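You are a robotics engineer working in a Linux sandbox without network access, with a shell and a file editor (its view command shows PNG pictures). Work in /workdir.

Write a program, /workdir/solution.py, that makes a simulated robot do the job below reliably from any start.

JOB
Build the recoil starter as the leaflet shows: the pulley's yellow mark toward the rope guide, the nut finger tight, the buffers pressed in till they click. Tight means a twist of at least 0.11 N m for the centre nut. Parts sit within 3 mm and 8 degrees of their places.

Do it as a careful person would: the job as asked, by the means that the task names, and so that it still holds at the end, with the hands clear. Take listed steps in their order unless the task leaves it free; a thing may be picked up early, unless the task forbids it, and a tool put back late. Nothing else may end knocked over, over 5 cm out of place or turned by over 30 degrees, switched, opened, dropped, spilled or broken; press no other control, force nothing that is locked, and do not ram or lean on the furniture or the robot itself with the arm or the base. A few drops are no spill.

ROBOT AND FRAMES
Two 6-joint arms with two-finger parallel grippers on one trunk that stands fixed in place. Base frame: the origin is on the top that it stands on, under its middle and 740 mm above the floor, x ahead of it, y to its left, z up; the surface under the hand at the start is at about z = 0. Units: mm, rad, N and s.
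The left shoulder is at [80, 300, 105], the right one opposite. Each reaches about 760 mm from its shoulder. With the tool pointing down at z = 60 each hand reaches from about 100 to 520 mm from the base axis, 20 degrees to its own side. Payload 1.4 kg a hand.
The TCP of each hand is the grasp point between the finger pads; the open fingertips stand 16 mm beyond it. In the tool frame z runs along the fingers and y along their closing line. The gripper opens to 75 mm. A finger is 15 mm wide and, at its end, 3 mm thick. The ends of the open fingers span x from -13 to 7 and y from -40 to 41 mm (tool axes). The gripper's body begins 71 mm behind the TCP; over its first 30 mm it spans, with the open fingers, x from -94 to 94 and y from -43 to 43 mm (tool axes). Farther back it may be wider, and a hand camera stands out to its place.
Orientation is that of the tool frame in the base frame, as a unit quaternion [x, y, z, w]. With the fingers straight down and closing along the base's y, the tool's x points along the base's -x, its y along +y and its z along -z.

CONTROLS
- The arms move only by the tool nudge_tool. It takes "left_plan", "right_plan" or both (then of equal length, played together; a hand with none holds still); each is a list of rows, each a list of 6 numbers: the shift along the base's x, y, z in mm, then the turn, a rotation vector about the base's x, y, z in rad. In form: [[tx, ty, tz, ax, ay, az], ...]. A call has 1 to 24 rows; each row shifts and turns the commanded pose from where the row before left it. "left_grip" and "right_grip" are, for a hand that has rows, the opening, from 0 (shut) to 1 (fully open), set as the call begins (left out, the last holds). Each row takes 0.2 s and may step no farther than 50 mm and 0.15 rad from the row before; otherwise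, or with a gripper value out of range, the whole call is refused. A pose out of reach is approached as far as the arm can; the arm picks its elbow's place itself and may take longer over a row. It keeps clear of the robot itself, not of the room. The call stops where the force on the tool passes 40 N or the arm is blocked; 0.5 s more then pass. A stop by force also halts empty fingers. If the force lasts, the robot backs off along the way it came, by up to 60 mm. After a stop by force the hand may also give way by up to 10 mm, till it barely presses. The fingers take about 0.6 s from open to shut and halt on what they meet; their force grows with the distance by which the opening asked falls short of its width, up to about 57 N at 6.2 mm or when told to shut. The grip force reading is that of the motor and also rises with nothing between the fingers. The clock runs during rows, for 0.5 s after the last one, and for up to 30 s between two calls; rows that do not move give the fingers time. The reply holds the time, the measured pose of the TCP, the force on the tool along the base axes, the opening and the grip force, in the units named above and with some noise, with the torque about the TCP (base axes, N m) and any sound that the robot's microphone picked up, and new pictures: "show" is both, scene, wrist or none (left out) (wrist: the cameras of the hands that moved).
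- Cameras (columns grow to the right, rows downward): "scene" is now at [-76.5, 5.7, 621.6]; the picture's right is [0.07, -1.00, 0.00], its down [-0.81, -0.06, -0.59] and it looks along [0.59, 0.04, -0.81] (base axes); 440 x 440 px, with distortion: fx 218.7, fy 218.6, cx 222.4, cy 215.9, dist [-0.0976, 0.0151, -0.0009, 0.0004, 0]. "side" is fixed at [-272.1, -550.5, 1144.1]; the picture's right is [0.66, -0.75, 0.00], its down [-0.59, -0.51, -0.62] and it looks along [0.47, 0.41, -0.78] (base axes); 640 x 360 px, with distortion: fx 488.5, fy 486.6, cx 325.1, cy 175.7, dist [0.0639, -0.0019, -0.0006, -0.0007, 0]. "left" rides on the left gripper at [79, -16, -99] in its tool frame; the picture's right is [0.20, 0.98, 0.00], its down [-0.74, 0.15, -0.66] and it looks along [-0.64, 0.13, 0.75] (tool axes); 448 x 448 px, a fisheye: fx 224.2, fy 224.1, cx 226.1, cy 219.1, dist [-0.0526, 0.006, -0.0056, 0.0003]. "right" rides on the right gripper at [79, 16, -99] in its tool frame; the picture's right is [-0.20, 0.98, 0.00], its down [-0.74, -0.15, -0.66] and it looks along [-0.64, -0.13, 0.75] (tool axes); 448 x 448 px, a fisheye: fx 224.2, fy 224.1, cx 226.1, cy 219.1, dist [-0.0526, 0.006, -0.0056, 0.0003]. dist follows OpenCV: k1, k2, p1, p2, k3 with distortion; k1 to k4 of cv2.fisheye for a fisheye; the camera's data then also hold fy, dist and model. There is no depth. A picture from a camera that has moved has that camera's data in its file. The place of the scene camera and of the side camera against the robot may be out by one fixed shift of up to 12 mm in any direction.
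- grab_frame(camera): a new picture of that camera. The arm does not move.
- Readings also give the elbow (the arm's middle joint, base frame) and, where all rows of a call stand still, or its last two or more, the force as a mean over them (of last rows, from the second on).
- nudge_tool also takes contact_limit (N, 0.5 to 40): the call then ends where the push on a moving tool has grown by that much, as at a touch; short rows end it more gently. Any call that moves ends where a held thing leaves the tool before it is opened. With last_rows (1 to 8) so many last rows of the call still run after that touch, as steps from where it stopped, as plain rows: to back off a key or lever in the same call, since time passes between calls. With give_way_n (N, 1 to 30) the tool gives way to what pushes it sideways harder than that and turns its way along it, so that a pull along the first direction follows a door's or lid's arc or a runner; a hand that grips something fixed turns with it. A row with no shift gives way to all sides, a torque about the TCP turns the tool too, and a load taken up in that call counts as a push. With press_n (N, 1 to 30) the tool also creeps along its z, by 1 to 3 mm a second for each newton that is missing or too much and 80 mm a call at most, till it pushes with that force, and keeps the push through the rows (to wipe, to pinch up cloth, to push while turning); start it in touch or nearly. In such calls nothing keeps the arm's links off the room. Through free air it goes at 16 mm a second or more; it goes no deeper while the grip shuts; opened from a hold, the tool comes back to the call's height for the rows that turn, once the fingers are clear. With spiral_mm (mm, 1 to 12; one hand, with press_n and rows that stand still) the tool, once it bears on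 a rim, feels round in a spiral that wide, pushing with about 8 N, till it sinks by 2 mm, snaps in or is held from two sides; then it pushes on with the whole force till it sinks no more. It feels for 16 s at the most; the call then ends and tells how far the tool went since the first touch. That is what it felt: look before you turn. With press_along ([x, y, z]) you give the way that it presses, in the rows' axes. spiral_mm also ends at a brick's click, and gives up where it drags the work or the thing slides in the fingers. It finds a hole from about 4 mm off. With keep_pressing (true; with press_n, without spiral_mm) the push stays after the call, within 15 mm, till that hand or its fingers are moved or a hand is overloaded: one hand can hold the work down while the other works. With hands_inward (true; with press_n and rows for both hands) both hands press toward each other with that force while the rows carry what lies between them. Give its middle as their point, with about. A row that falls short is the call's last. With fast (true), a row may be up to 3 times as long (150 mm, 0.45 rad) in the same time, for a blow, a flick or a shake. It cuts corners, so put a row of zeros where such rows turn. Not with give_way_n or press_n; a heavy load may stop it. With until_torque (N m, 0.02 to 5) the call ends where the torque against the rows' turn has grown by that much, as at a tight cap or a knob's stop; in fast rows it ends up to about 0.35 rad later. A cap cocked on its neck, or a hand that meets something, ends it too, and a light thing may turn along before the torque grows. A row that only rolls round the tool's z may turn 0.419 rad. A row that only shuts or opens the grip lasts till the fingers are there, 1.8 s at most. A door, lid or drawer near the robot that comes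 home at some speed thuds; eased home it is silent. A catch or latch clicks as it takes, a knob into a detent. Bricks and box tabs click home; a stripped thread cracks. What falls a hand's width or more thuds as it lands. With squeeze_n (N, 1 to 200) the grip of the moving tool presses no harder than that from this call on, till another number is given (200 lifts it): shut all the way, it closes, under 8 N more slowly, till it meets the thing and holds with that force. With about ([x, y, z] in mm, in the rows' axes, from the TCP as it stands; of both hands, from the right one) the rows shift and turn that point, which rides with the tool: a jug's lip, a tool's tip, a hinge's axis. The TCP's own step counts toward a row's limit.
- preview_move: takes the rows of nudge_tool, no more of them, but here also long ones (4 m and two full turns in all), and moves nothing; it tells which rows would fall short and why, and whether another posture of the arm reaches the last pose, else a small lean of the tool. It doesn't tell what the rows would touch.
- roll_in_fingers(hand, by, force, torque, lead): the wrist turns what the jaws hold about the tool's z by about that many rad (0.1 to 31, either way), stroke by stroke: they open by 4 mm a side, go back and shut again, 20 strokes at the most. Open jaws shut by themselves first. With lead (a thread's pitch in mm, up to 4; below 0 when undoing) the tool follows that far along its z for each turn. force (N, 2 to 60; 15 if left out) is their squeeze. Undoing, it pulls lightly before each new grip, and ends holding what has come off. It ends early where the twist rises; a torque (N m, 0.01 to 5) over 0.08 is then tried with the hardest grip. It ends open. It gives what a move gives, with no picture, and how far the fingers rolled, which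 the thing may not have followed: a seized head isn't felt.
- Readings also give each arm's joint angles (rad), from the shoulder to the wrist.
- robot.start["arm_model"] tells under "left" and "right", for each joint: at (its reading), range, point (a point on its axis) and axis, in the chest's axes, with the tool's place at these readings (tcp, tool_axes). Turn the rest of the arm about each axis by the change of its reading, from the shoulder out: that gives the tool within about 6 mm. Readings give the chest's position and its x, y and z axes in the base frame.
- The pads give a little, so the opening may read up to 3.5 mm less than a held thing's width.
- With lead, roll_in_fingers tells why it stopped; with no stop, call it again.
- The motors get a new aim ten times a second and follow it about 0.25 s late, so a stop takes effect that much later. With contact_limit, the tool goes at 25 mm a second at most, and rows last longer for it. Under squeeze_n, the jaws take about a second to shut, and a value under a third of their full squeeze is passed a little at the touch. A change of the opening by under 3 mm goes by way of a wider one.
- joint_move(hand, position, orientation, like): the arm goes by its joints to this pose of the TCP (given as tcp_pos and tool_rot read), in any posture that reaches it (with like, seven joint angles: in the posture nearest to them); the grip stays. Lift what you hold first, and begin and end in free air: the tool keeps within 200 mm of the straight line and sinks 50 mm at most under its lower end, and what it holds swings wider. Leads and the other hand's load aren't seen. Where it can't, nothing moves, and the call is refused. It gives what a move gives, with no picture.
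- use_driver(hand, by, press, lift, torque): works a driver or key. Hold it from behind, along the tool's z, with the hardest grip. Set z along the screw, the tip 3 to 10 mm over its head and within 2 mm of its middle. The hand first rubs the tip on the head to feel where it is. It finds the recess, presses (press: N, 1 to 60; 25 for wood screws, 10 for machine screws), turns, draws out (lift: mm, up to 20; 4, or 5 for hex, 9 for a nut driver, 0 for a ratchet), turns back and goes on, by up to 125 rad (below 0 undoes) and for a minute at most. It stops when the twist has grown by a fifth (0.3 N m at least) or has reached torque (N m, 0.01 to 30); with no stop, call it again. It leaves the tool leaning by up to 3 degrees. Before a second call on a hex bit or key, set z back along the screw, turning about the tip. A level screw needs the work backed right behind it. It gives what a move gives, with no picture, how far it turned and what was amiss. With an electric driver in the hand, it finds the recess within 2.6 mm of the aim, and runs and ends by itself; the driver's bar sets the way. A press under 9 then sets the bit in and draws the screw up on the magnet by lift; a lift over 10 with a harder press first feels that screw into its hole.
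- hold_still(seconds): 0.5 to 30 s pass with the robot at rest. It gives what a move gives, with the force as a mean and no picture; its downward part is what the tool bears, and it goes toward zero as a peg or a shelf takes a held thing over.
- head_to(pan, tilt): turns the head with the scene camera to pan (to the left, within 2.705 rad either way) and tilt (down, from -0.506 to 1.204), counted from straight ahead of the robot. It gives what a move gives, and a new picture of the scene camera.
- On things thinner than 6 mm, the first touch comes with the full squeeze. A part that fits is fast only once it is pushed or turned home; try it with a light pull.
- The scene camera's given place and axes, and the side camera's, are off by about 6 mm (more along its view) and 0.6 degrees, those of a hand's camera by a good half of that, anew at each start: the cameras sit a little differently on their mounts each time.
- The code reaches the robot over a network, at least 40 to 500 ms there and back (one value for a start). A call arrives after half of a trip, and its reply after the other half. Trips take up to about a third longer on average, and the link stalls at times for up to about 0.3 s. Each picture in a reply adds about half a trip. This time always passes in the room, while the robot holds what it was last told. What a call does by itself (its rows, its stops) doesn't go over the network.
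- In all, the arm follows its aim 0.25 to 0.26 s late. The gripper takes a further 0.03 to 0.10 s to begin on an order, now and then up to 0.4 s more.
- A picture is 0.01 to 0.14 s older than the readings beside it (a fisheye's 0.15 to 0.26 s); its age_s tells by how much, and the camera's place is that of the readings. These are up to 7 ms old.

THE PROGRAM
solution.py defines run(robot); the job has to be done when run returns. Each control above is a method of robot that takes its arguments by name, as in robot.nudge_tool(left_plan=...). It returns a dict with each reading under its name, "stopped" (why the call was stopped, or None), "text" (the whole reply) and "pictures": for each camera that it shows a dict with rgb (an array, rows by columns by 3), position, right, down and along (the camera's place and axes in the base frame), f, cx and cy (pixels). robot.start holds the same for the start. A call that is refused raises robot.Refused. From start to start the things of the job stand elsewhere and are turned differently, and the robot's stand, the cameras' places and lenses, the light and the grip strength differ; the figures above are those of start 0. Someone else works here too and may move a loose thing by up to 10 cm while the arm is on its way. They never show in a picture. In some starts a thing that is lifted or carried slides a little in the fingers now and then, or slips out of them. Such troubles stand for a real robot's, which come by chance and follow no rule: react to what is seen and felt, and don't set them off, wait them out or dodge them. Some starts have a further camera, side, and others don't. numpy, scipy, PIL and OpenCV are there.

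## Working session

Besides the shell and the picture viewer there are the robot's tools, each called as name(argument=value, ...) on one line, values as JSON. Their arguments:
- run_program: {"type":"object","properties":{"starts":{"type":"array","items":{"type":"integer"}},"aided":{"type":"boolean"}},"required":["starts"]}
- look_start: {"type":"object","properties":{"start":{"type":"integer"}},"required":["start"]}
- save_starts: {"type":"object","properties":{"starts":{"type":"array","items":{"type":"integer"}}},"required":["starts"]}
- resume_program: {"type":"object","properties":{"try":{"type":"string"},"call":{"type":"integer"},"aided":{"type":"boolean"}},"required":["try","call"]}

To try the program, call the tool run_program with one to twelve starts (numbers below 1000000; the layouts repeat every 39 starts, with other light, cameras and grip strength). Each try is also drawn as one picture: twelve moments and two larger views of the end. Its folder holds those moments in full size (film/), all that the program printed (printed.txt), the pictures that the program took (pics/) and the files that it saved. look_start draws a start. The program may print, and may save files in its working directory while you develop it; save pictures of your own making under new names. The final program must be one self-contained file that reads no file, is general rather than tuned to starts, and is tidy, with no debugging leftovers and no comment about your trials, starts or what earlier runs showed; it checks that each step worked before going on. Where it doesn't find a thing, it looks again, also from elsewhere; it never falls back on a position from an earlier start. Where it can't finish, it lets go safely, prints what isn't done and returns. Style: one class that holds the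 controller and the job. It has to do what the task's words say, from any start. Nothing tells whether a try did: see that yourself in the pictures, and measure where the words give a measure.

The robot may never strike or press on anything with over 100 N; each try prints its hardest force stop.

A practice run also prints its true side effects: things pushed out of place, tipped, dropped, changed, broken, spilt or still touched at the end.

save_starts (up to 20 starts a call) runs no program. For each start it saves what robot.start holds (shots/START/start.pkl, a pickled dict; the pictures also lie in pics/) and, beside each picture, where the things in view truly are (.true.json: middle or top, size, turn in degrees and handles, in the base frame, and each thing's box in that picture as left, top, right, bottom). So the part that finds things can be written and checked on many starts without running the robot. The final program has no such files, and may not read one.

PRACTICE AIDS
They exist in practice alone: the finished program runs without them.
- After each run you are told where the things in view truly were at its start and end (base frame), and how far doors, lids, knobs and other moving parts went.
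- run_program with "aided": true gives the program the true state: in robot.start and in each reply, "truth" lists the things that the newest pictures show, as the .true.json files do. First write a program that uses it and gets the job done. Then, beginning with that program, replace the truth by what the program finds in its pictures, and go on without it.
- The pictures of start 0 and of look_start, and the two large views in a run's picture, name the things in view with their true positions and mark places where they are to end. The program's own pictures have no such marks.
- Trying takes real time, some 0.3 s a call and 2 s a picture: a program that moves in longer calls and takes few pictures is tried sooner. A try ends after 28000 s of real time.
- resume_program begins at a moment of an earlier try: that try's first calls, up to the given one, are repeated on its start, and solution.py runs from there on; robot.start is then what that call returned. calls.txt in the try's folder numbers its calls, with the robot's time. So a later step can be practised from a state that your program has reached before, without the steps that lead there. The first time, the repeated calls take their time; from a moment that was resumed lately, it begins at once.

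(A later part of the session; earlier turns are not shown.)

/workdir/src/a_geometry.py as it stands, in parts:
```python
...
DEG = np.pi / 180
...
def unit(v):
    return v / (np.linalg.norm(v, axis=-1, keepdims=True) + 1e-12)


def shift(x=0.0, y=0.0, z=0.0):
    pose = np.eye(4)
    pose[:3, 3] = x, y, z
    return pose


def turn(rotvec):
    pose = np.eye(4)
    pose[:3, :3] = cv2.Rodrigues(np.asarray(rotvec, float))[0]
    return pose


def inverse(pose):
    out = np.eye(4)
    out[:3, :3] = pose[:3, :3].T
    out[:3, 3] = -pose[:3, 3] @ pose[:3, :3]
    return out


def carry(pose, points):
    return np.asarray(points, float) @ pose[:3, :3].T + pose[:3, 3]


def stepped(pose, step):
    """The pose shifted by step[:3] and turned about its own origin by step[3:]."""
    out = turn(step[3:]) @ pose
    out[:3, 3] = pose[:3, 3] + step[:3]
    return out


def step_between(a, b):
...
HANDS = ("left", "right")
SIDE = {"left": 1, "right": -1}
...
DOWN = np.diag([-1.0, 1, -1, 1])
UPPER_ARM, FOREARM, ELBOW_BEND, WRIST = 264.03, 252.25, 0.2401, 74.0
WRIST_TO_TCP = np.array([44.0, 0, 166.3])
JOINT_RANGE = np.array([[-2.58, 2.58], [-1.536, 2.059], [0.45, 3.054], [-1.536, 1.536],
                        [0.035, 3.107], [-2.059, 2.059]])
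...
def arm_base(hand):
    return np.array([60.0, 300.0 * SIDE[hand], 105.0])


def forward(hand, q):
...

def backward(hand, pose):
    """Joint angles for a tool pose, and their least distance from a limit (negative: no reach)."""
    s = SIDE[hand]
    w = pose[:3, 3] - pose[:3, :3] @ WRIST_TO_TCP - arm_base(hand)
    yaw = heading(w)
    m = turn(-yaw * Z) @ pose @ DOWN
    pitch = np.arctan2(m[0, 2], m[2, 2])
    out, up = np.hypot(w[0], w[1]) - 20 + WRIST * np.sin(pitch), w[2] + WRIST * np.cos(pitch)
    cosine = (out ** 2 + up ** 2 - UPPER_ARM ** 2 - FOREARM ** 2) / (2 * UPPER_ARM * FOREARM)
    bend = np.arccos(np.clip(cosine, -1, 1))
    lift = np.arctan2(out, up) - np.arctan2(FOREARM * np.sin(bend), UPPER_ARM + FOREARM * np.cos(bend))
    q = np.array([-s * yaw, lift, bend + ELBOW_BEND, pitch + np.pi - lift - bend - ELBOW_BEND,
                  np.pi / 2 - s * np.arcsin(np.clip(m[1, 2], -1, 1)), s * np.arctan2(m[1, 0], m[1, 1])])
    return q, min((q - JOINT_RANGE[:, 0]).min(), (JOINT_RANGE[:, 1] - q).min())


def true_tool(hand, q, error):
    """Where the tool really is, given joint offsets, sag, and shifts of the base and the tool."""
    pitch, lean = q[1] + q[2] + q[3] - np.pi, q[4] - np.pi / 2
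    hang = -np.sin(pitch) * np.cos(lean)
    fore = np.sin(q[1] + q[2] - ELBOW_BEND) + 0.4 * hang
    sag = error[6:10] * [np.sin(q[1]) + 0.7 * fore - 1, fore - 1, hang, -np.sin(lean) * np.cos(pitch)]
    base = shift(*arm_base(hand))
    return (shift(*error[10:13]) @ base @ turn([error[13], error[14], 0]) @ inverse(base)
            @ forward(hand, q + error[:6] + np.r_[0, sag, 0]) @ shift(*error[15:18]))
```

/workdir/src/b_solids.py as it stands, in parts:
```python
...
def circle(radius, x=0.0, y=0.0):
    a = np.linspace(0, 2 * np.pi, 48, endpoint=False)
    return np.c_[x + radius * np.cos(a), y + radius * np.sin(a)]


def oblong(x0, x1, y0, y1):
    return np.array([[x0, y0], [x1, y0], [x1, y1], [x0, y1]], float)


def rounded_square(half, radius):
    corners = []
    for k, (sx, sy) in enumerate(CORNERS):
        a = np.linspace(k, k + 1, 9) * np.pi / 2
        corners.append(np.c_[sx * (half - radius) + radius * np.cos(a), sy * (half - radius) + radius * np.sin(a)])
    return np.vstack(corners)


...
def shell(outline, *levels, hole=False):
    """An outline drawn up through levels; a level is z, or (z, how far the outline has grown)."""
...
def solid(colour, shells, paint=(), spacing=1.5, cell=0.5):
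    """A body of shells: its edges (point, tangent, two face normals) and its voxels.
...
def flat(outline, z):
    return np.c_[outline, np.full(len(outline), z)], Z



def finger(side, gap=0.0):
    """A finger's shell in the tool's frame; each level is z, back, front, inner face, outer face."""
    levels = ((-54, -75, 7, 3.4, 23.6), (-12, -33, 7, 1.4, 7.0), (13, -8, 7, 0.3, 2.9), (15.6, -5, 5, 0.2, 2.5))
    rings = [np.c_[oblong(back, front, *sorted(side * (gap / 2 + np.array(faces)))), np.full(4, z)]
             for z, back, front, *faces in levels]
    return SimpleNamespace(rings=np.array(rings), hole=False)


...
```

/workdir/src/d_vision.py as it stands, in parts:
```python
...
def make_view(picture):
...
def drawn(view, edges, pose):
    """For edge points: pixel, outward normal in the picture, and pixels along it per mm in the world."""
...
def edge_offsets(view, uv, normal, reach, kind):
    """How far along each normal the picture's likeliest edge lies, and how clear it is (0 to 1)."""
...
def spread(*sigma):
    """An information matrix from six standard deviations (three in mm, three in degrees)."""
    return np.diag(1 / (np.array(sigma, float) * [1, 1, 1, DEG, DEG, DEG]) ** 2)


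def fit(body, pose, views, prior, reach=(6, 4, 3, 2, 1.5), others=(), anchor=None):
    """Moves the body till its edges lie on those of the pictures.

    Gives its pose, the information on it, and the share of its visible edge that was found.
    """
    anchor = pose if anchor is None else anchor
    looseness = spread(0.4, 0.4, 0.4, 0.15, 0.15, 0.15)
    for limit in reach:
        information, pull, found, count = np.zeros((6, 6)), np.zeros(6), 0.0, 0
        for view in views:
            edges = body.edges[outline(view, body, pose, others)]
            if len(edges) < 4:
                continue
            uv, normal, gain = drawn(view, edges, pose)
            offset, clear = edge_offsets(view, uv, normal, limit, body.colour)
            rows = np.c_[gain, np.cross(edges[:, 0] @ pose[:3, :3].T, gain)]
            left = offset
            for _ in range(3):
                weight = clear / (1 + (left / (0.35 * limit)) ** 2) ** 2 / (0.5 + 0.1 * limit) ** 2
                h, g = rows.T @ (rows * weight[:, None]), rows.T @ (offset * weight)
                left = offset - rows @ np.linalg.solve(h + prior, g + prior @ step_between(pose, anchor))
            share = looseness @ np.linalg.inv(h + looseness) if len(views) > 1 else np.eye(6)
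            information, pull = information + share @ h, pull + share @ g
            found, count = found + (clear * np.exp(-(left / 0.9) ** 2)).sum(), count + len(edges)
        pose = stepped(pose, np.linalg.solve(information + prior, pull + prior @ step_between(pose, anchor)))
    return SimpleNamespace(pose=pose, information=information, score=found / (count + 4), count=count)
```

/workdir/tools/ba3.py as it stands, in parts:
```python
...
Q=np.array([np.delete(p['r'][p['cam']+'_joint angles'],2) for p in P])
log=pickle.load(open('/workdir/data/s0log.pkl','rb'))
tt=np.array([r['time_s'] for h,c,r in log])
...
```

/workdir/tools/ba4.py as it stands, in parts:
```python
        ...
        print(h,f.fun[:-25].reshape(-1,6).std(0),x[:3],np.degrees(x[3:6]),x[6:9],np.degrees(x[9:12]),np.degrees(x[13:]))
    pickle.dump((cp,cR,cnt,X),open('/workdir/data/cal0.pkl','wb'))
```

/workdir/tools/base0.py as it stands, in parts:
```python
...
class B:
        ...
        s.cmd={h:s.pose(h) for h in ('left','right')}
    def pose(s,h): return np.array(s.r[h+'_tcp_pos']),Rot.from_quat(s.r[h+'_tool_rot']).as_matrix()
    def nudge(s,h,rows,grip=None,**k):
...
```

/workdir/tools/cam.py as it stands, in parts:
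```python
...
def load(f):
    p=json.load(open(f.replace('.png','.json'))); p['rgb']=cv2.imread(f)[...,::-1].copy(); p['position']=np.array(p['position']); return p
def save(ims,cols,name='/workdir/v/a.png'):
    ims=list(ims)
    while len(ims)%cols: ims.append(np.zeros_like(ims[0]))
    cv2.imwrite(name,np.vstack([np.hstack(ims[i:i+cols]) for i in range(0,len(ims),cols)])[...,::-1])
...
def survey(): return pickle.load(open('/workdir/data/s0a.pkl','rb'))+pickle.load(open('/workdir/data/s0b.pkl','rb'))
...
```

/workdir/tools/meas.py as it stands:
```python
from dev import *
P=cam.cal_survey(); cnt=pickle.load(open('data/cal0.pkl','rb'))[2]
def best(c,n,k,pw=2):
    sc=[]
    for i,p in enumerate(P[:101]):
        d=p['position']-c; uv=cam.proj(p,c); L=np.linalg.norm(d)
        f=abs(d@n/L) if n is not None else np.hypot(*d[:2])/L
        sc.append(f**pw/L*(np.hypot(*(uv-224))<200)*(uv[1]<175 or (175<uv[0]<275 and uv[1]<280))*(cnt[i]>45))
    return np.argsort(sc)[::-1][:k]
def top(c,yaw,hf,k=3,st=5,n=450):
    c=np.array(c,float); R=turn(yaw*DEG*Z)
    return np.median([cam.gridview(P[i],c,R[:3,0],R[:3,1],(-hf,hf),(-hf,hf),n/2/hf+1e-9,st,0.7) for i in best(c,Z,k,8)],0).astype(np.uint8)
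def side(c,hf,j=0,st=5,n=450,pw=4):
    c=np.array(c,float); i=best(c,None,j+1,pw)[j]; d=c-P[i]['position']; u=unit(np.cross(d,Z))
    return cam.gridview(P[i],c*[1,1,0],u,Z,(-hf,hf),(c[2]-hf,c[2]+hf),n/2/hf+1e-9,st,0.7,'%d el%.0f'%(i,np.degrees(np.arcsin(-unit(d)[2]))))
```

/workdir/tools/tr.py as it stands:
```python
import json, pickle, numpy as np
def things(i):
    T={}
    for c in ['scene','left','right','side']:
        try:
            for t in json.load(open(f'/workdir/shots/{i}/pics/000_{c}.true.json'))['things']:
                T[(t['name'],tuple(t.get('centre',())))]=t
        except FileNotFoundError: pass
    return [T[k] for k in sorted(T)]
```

View /workdir/v/a.png

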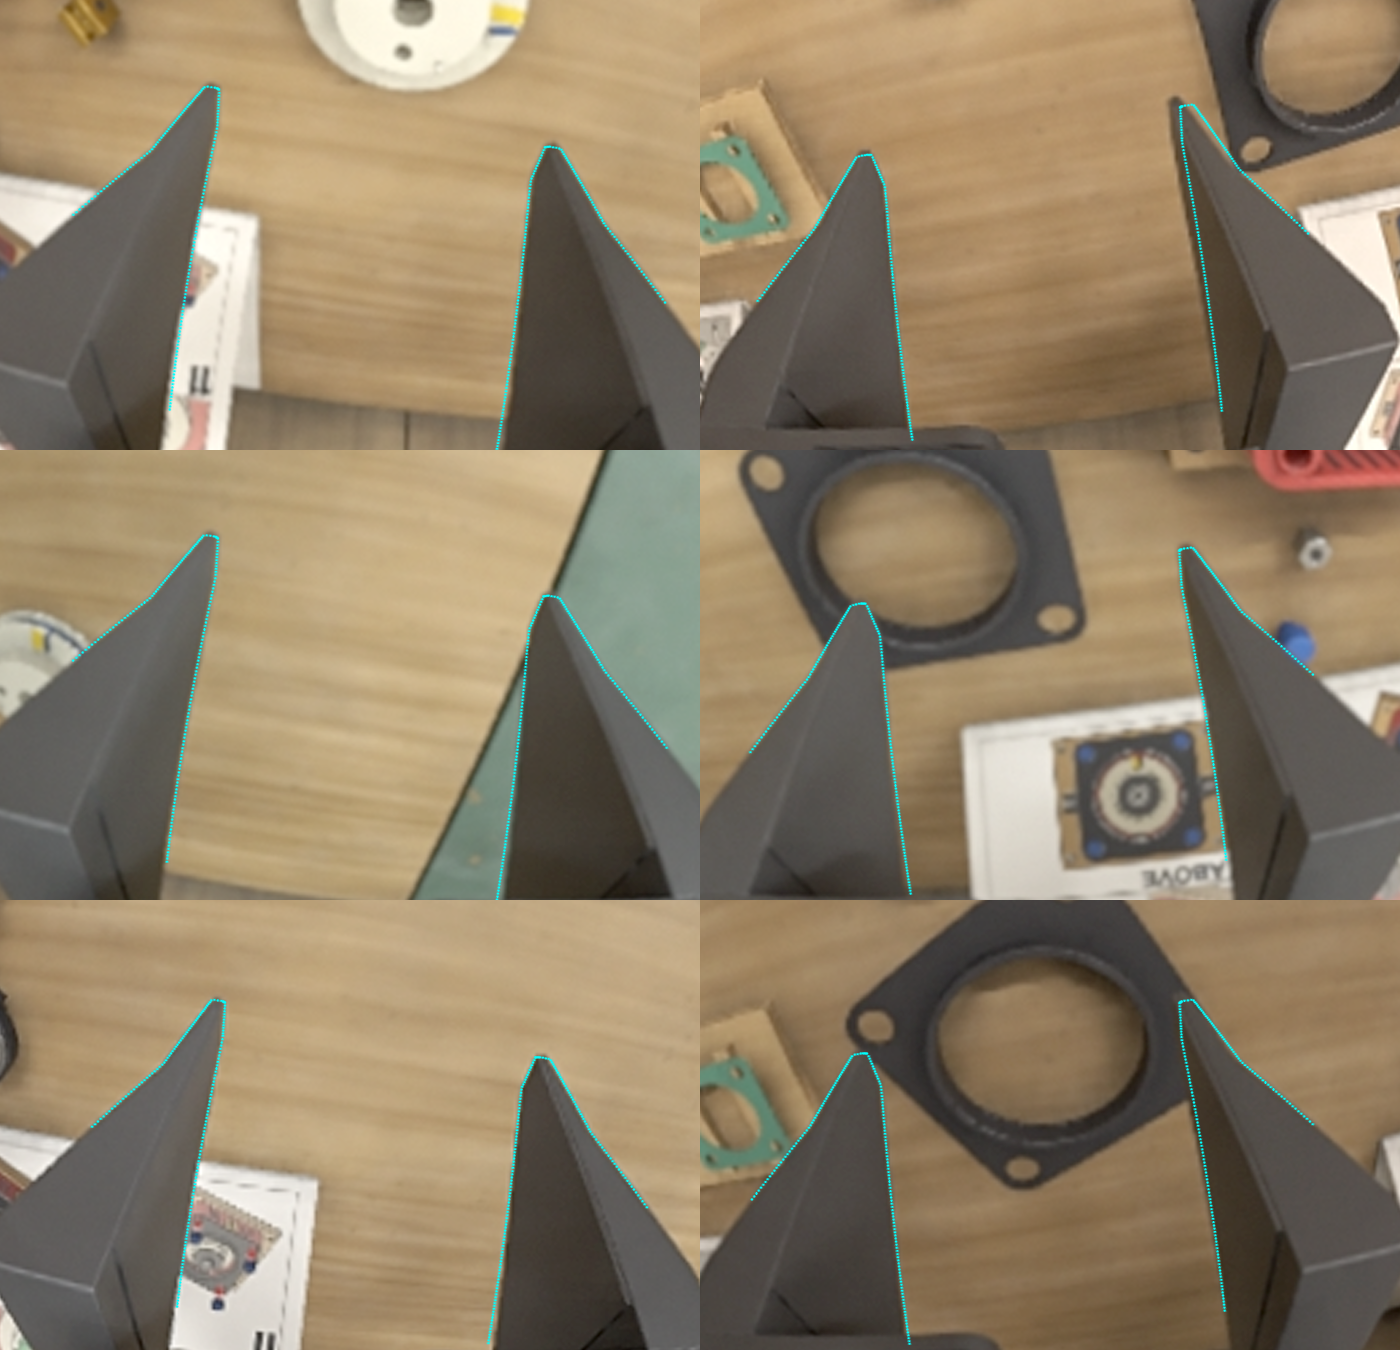

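```bash
cd /workdir && cat > tools/fing.py <<'E'
from dev import *
Xc=pickle.load(open('data/cal0.pkl','rb'))[3]
def verts(s,side,gap):
    L=((-54,s[0],7,s[1],s[2]),(s[3],s[4],7,s[5],s[6]),(s[7],s[8],7,s[9],s[10]),(s[11],-5,5,s[12],s[13]))
    return np.array([[[b,side*(gap/2+i),z],[f,side*(gap/2+i),z],[f,side*(gap/2+o),z]] for z,b,f,i,o in L])
def pts(s,gap,h):
    A=[];B=[];N=[]
    for side in(-1,1):
        V=verts(s,side,gap)
        segs=[(V[0,2],V[1,2],np.linspace(.4,.97,16),[0,side,0]),(V[1,2],V[2,2],np.linspace(.03,.97,18),[0,side,0]),(V[2,2],V[3,2],[.3,.7],[0,side,0]),(V[3,1],V[3,2],[.3,.5,.7],[0,0,1])]
        k=0 if side*MOUNT[h][1,3]<gap/2-3 else 1
        segs+=[(V[0,k],V[1,k],np.linspace(.4,.97,16),[0,-side,0]),(V[1,k],V[2,k],np.linspace(.03,.97,18),[0,-side,0])]
        if k==0: segs+=[(V[3,0],V[3,1],np.linspace(.1,.9,5),[0,-side,0])]
        for a,b,ts,n in segs:
            for t in ts: A.append(a+(b-a)*t); B.append(unit(b-a)); N.append(n)
    return np.stack([A,B,N,N],1)
s=s0=np.array([-75,3.4,23.6,-12,-33,1.4,7,13,-8,.3,2.9,15.6,.2,2.5])
J=OPEN_JAWS; k=J.edges[:,0,2]>-32; J.edges=J.edges[k]; J.painted=J.painted[k]
O=[]
for i in range(40):
    st=pickle.load(open(f'shots/{i}/start.pkl','rb'))
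    for h in HANDS:
        v=make_view(st['pictures'][h]); v.pose=MOUNT[h]
        f=max((fit(J,shift(*(d*MOUNT[h][:3,2])),[v],spread(5,5,5,.1,.1,.1),(20,14,10,6,4,3,2)) for d in(-7,0,7)),key=lambda f:f.score)
        O.append([h,[(v,75)],f.pose])
P=cam.survey()
for i in (103,104,105,106):
    v=make_view(P[i]); h=P[i]['cam']; v.pose=MOUNT[h]; O[h=='right'][1].append((v,P[i]['r'][h+'_finger_gap']))
pr=spread(3.2,3.2,3.2,.25,.25,.25)
for it in range(14):
    H=np.diag(1/np.array([9,1,2,3,5,.5,1,1,3,.3,.5,.6,.3,.5])**2); g=H@(s0-s); rs=[]
    C={(h,gp):(pts(s,gp,h),np.stack([(pts(s+1e-3*e,gp,h)-pts(s,gp,h))[:,0]*1e3 for e in np.eye(14)],2)) for h in HANDS for gp in {x[1] for o in O[:2] for x in o[1]}}
    for o in O:
        h,vs,T=o; A=[];B=[];r=[];w=[]
        for v,gap in vs:
            e,de=C[h,gap]; uv,n,gain=drawn(v,e,T); off,cl=edge_offsets(v,uv,n,2.5,'black')
            A.append(np.c_[gain,np.cross(e[:,0],gain)]); B.append(np.einsum('nk,nkj->nj',gain,de)); r.append(off); w.append(cl/(1+(off/.5)**2)/.3**2)
        A,B,r,w=map(np.concatenate,(A,B,r,w)); rs.append(np.median(abs(r)))
        Ha=np.linalg.inv(A.T@(A*w[:,None])+pr); ga=A.T@(r*w)+pr@step_between(T,np.eye(4)); Hab=A.T@(B*w[:,None])
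        H+=B.T@(B*w[:,None])-Hab.T@Ha@Hab; g+=B.T@(r*w)-Hab.T@Ha@ga; o.append((Ha,ga,Hab))
    ds=np.linalg.solve(H,g); s=s+ds
    for o in O:
        Ha,ga,Hab=o.pop(); o[2]=stepped(o[2],Ha@(ga-Hab@ds))
print(s,np.percentile(rs,[50,90,100]))
U=[1,1,1,DEG,DEG,DEG]
for j,h in enumerate(HANDS):
    D=np.array([step_between(MOUNT[h],inverse(o[2])@MOUNT[h])/U for o in O[j::2]]); print(h,D.mean(0),D.std(0)); print(D[0],Xc[h][:6]/U,step_between(O[j][2],MOUNT[h]@inverse(stepped(MOUNT[h],Xc[h][:6])))/U)
E
./py tools/fing.py
```

```text
[-65.69   3.53  24.8  -12.57 -28.99   0.91   7.59  14.96  -4.88   0.06   2.67  16.75   0.75   1.11] [0.12 0.14 0.19]
left [-0.22 -0.79 -0.23 -0.1   0.1  -0.21] [3.02 2.54 2.98 0.19 0.19 0.19]
[-3.4   2.22  1.68 -0.17 -0.06 -0.35] [-3.75  3.08  2.46 -0.06 -0.13 -0.04] [ 0.55 -0.26 -0.71 -0.12  0.07 -0.31]
right [ 0.54  0.37 -1.27 -0.1  -0.07  0.14] [2.75 2.26 4.31 0.21 0.18 0.18]
[ 5.46  2.67 -7.98 -0.4  -0.25 -0.33] [ 4.72  3.66 -7.25 -0.22 -0.19 -0.08] [ 0.54 -0.27 -0.77 -0.18 -0.06 -0.26]
```

```bash
cd /workdir && ./py - <<'E'
s=open('src/b_solids.py').read()
s=s.replace("((-54, -75, 7, 3.4, 23.6), (-12, -33, 7, 1.4, 7.0), (13, -8, 7, 0.3, 2.9), (15.6, -5, 5, 0.2, 2.5))","((-54, -65.7, 7, 3.5, 24.8), (-12.6, -29, 7, 0.9, 7.6), (14.3, -5.5, 7, 0.1, 2.8), (16, -4.8, 5.5, 0.6, 1.5))")
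open('src/b_solids.py','w').write(s)
from dev import *
L=pickle.load(open('data/s0log.pkl','rb'))
def P(p,R): T=shift(*p); T[:3,:3]=R; return T
try:
    import matplotlib; print('mpl')
except Exception as e: print(e)
im=np.full((900,1500,3),255,np.uint8)
for c,h in enumerate(HANDS):
    Q=[];C=[]
    for hh,cmd,r in L:
        if hh!=h: continue
        C.append(backward(h,P(*cmd))[0]); T=P(r[h+'_tcp_pos'],Rotation.from_quat(r[h+'_tool_rot']).as_matrix()); Q.append(backward(h,T)[0])
    print(abs(forward(h,Q[-1])-T).max())
    Q=np.array(Q);C=np.array(C); E=(C-Q)*1000; dC=np.diff(C,axis=0,prepend=C[:1])
    for j in range(6):
        y0=75+150*j; cv2.line(im,(0,y0),(1500,y0),(200,200,200))
        for k in(-10,10): cv2.line(im,(0,y0+4*k),(1500,y0+4*k),(235,235,235))
        for i in range(len(E)):
            col=(255,0,0) if dC[i,j]>0.02 else (0,0,255) if dC[i,j]<-0.02 else (255,170,0) if dC[i,j]>0 else (0,180,180)
            cv2.circle(im,(int(c*750+i*740/len(E)),int(y0-np.clip(E[i,j],-18,18)*4)),2,col,-1)
cv2.imwrite('v/a.png',im[...,::-1])
E
```

```text
No module named 'matplotlib'
1.1368683772161603e-13
2.842170943040401e-14
```

View /workdir/v/a.png

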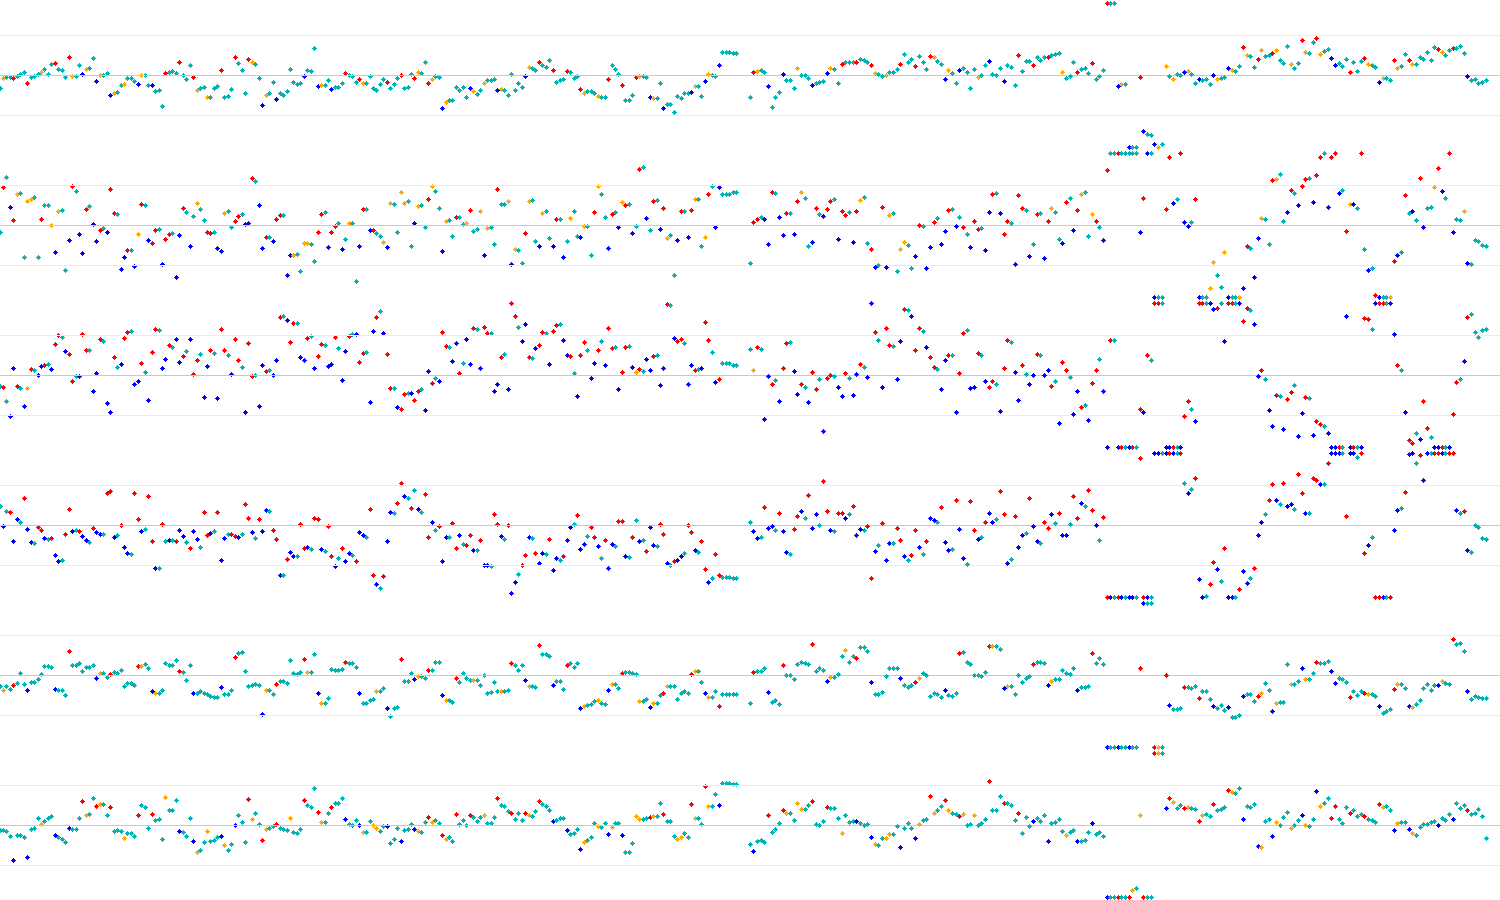

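```bash
cd /workdir && df -h . | tail -1 && ./py - <<'E'
from meas import *
H=pickle.load(open('data/h0.pkl','rb')); H=H['pics'] if isinstance(H,dict) else H
print([(i,p['cam'],p['tag']) for i,p in enumerate(H)])
ims=[top([340.4,40,17],-90,110,3,10),top([292,203.5,17],-60,48,3,5),side([292,203.5,12],48,0),side([292,203.5,12],48,3)]
for i in (-1,-3): ims.append(cv2.resize(H[i]['rgb'],(450,450)))
save(ims,3)
E
```

```text
/dev/vda        252G  1.7G   80G   3% /
[(0, 'left', 'leaf'), (1, 'left', 'leaf'), (2, 'left', 'leaf'), (3, 'right', 'hand'), (4, 'right', 'hand'), (5, 'right', 'hand'), (6, 'right', 'hand'), (7, 'right', 'hand'), (8, 'right', 'hand'), (9, 'right', 'hand'), (10, 'right', 'hand'), (11, 'right', 'hand'), (12, 'right', 'hand'), (13, 'right', 'hand')]
```

View /workdir/v/a.png

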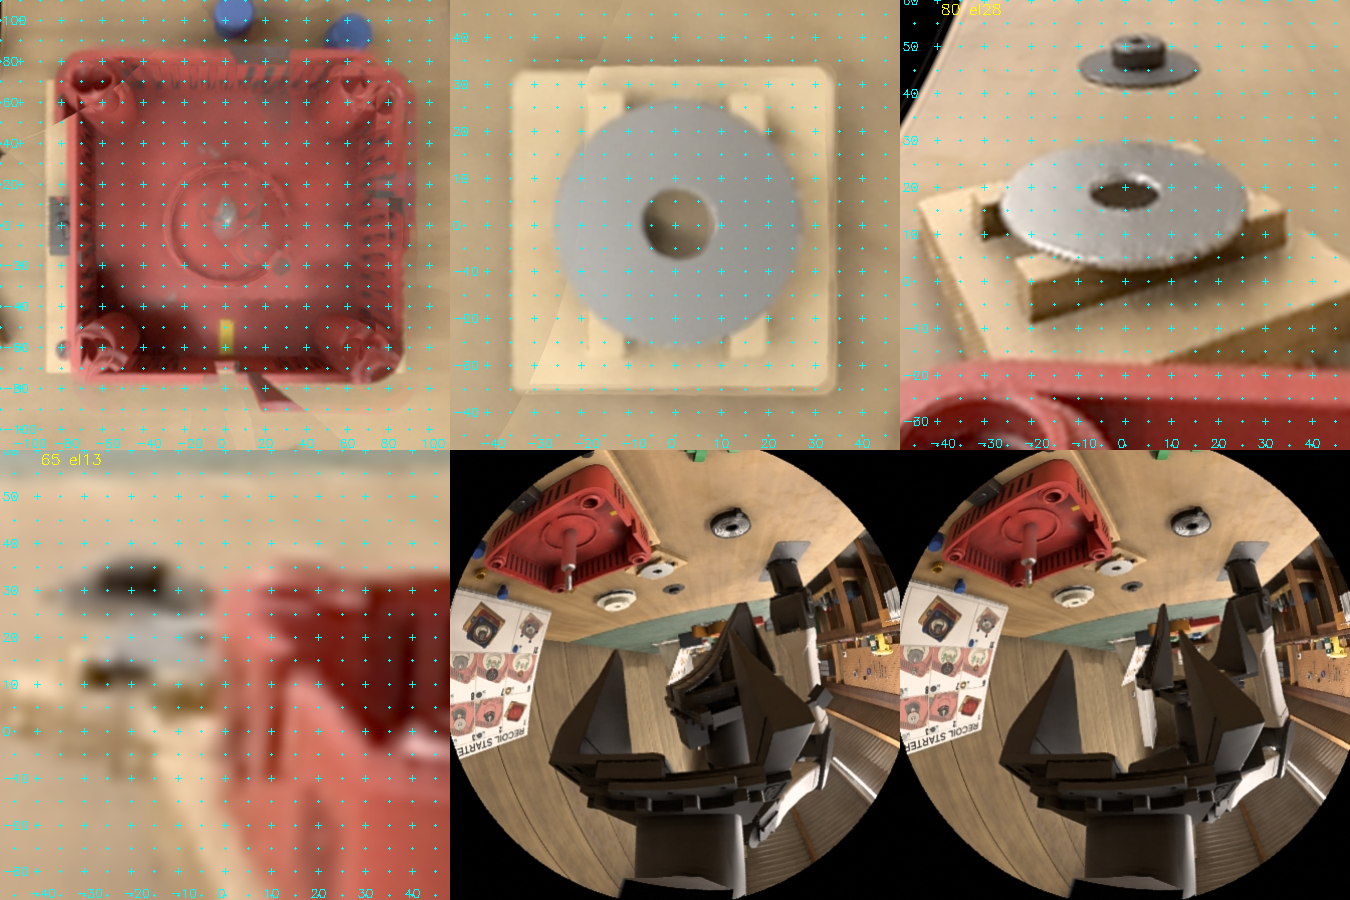

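```bash
cd /workdir && ./py - <<'E'
s=open('src/a_geometry.py').read()
i=s.index('def backward(')
s=s[:i]+'''def backward(hand, pose):
    """Joint angles for tool poses (of any array shape); out of reach, the elbow is straight."""
    s, m = SIDE[hand], pose[..., :3, :3]
    x, y, z = np.moveaxis(pose[..., :3, 3] - m @ WRIST_TO_TCP - arm_base(hand), -1, 0)
    yaw = np.arctan2(y, x)
    cos, sin = np.cos(yaw)[..., None], np.sin(yaw)[..., None]
    ahead, aside = cos * m[..., 0, :] + sin * m[..., 1, :], cos * m[..., 1, :] - sin * m[..., 0, :]
    pitch = np.arctan2(-ahead[..., 2], -m[..., 2, 2])
    out, up = np.hypot(x, y) - 20 + WRIST * np.sin(pitch), z + WRIST * np.cos(pitch)
    bend = np.arccos(np.clip((out ** 2 + up ** 2 - UPPER_ARM ** 2 - FOREARM ** 2) / (2 * UPPER_ARM * FOREARM), -1, 1))
    lift = np.arctan2(out, up) - np.arctan2(FOREARM * np.sin(bend), UPPER_ARM + FOREARM * np.cos(bend))
    return np.stack([-s * yaw, lift, bend + ELBOW_BEND, pitch + np.pi - lift - bend - ELBOW_BEND,
                     np.pi / 2 + s * np.arcsin(np.clip(aside[..., 2], -1, 1)),
                     s * np.arctan2(-aside[..., 0], aside[..., 1])], -1)


def leeway(q):
    """The least distance of joint angles from a limit."""
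    return np.minimum(q - JOINT_RANGE[:, 0], JOINT_RANGE[:, 1] - q).min(-1)


# An arm's error: 6 joint offsets, 4 sags, the base's shift and tilt, the tool's shift and tilt.
ERROR_SIZE = np.r_[np.array([0.7, 0.7, 0.7, 3, 3, 3, 0.6, 0.6, 2, 2]) * DEG,
                   12, 12, 8, 0.8 * DEG, 0.8 * DEG, 0.7, 0.7, 0.7, 0.25 * DEG, 0.25 * DEG]


def joint_error(q, error):
    _, lift, elbow, wrist, lean, _ = np.moveaxis(q, -1, 0)
    pitch = lift + elbow + wrist - np.pi
    hang = -np.sin(pitch) * np.sin(lean)
    fore = np.sin(lift + elbow - ELBOW_BEND) + 0.4 * hang
    load = [0 * lift, np.sin(lift) + 0.7 * fore - 1, fore - 1, hang, np.cos(lean) * np.cos(pitch), 0 * lift]
    return error[:6] + np.stack(load, -1) * np.r_[0, error[6:10], 0]


def end_errors(hand, error):
    base = shift(*arm_base(hand))
    return (shift(*error[10:13]) @ base @ turn([*error[13:15], 0]) @ inverse(base),
            shift(*error[15:18]) @ turn([*error[18:20], 0]))


def true_tool(hand, q, error):
    """Where the tool really is when the motors read these angles."""
    base, tool = end_errors(hand, error)
    return base @ forward(hand, q + joint_error(q, error)) @ tool


def true_joints(hand, pose, error):
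    """The angles that the motors read when the tool really is at these poses."""
    base, tool = end_errors(hand, error)
    q = real = backward(hand, inverse(base) @ pose @ inverse(tool))
    for _ in range(3):
        q = real - joint_error(q, error)
    return q


def posture(hand, bearing, reach, height, pitch=0.0, lean=0.0, roll=0.0):
    """A tool pose from where its wrist stands round the arm's base, the TCP's height and the wrist's angles."""
    pose = turn(bearing * Z) @ turn(-pitch * Y) @ turn(lean * X) @ turn(roll * Z) @ DOWN
    pose[:3, 3] = arm_base(hand) + reach * np.array([np.cos(bearing), np.sin(bearing), 0]) + pose[:3, :3] @ WRIST_TO_TCP
    pose[2, 3] = height
    return pose


def posture_of(hand, pose):
    s, q = SIDE[hand], backward(hand, pose)
    reach = np.linalg.norm((carry(pose, -WRIST_TO_TCP) - arm_base(hand))[:2])
    return np.array([-s * q[0], reach, pose[2, 3], np.pi - q[1:4].sum(), s * (q[4] - np.pi / 2), s * q[5]])


'''
open('src/a_geometry.py','w').write(s)
E
cat > src/c_parts.py <<'E'
# ---------------------------------------------------------------- the kit
# The housing's frame: z along the shaft from the bench up, the rope guide's notch toward -y.

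PLATE_TOP, FLOOR, NOTCH, RIM, SHAFT_TOP, STUD_TOP, SOCKET = 18.0, 22.5, 37.0, 52.0, 68.2, 90.3, 52.0
PAWL_HOLE, HUB_TOP = 18.0, 23.3
PAWL_OUTLINE = np.array([[-4, -3], [0, -6], [3.5, -4.2], [5, 1], [2.5, 8], [-2, 15], [-6, 18], [-7, 17.3]])
HEXAGON = 8.0 * np.c_[np.sin(-np.arange(6) * np.pi / 3), np.cos(np.arange(6) * np.pi / 3)]


def housing_solid():
    shells = [shell(rounded_square(66, 14), PLATE_TOP, RIM),
              shell(rounded_square(62, 10), FLOOR, RIM, hole=True),
              shell(oblong(-6.5, 6.5, -67, -60), NOTCH, RIM, hole=True)]
    for x, y in SOCKET * np.array(CORNERS):
        shells += [shell(circle(10.4, x, y), FLOOR, RIM - 0.8), shell(circle(5.8, x, y), RIM - 0.8, RIM + 2.9),
                   shell(circle(5, x, y), RIM - 12, RIM + 2.9, hole=True)]
    paint = [flat(oblong(-3, 3, -61, -43.5), FLOOR)]
    for k, x, (y, facing) in itertools.product(range(4), range(-40, 41, 8), ((-66, -Y), (-62, Y))):
        if k or abs(x) > 20:
            wall = turn(k * np.pi / 2 * Z)
            paint.append((carry(wall, np.insert(oblong(x - 1.6, x + 1.6, 26.3, 46), 1, y, 1)), carry(wall, facing)))
    return solid("red", shells, paint, 4.0, 0.8)


HOUSING = housing_solid()
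SHAFT = solid("steel", [shell(circle(6.9), FLOOR, SHAFT_TOP - 2, (SHAFT_TOP, -1.8)),
                        shell(circle(2.8), SHAFT_TOP, STUD_TOP - 1, (STUD_TOP, -0.8))])
BODY = {
    "cassette": solid("black", [shell(circle(26), 0, 11), shell(oblong(24, 33, -4, 4), 0, 6.5),
                                shell(circle(7.5), 0, 11, hole=True)], [flat(circle(23), 11)], 2.0),
    "disc": solid("steel", [shell(circle(26), 0, 1.5), shell(circle(7.5), 0, 1.5, hole=True)], (), 1.5, 0.4),
    "pulley": solid("white", [shell(circle(42), 0, 2.5), shell(circle(38), 2.5, 9), shell(circle(42), 9, 11.3),
                              shell(circle(27), 11.3, HUB_TOP), shell(circle(7.4), 0, HUB_TOP, hole=True)],
                    [flat(circle(3.2, x, 0), HUB_TOP) for x in (-PAWL_HOLE, PAWL_HOLE)]
                    + [flat(oblong(-3.5, 3.5, -41, -28), 11.3)], 2.0),
    "pawl": solid("green", [shell(PAWL_OUTLINE, 0, 8), shell(circle(2.6), (-9, -1.0), -8, 0)], (), 1.0, 0.3),
    "bush": solid("brass", [shell(circle(9.9), 0, 9), shell(circle(7.5), 0, 9, hole=True)], (), 1.0, 0.3),
    "retainer": solid("black", [shell(circle(24), 0, 2), shell(circle(10.5), 2, 11),
                                shell(circle(3.5), 0, 11, hole=True)]),
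    "nut": solid("steel", [shell(HEXAGON, 0, 12), shell(circle(3.5), 0, 12, hole=True)], (), 1.0, 0.3),
    "guide": solid("brass", [shell(oblong(-10, 10, -7.5, -2.5), 0, 18), shell(oblong(-10, 10, 2.5, 7.5), 0, 18),
                             shell(oblong(-6, 6, -3, 3), 3, 18)], (), 1.0, 0.3),
    "baffle": solid("black", [shell(rounded_square(66, 14), 0, 2.7), shell(circle(48.9), 2.7, 15),
                              shell(circle(44.8), 0, 15, hole=True)]
                    + [shell(circle(8, x, y), 0, 2.7, hole=True) for x, y in SOCKET * np.array(CORNERS)], (), 3.0, 0.6),
    "buffer": solid("blue", [shell(circle(4.6), (0, -1.2), 1.5, 10), shell(circle(9.5), 10, 20, (21, -1.0))],
                    (), 1.0, 0.3),
    "shim board": solid("wood", [shell(oblong(-36, 36, -36, 36), 0, 11), shell(oblong(11, 19, -28, 28), 11, 18),
                                 shell(oblong(-19, -11, -28, 28), 11, 18)], (), 2.5, 0.8),
    "parts board": solid("wood", [shell(oblong(-90, 90, -56, 56), 0, 24)], (), 4.0, 1.2),
}


E
./py - <<'E'
from dev import *
from tr import things
for h in HANDS:
    a=np.array([.3,300,100,.4,.2,-.5]); T=posture(h,*a); print(posture_of(h,T)-a)
    e=ERROR_SIZE*np.random.randn(20); q=true_joints(h,T,e); print(step_between(true_tool(h,q,e),T), true_joints(h,np.array([T,T]),e).shape)
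for pitch in (-30,-15,0,15,30):
  print(pitch,[(z,[int(f(r for r in range(60,600,5) if leeway(backward('left',posture('left',0,r,z,pitch*DEG)))>0.09)) if any(leeway(backward('left',posture('left',0,r,z,pitch*DEG)))>0.09 for r in range(60,600,5)) else None for f in(min,max)]) for z in (20,100,140,180,220)])
W=[]
for i in range(40):
    st=pickle.load(open(f'shots/{i}/start.pkl','rb'))
    for h in HANDS:
        im=st['pictures'][h]['rgb']; W.append(np.r_[np.median(im[10:170,120:330].reshape(-1,3),0),np.median(im[395:430,170:240].reshape(-1,3) if h=='left' else im[395:430,210:280].reshape(-1,3),0)])
W=np.array(W); print(np.percentile(W,[0,5,50,95,100],axis=0)); print(np.log(W[:,[0,1,3,4]]/W[:,[1,2,4,5]]).std(0))
from meas import *
save([top([249,-227,23],-95,100,3,10,600),side([249,-227,12],100,2,10,600)],2)
E
```

```text
[ 0.  0.  0. -0. -0.  0.]
[ 0.  0.  0.  0. -0.  0.] (2, 6)
[ 0.  0.  0. -0. -0.  0.]
[ 0.  0.  0.  0. -0.  0.] (2, 6)
-30 [(20, [60, 385]), (100, [None, None]), (140, [None, None]), (180, [None, None]), (220, [None, None])]
-15 [(20, [60, 450]), (100, [175, 325]), (140, [None, None]), (180, [None, None]), (220, [None, None])]
0 [(20, [60, 500]), (100, [110, 435]), (140, [180, 365]), (180, [None, None]), (220, [None, None])]
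15 [(20, [60, 520]), (100, [60, 490]), (140, [90, 460]), (180, [140, 410]), (220, [None, None])]
30 [(20, [60, 545]), (100, [60, 515]), (140, [60, 490]), (180, [60, 465]), (220, [85, 430])]
[[110.    85.    58.    39.    38.    34.  ]
 [134.95 104.95  71.    45.    42.95  41.85]
 [164.   135.    96.5   62.5   59.5   56.  ]
 [203.2  171.15 124.05  74.05  75.    75.  ]
 [219.   189.   148.    81.    77.    81.  ]]
[0.05 0.04 0.04 0.04]
```

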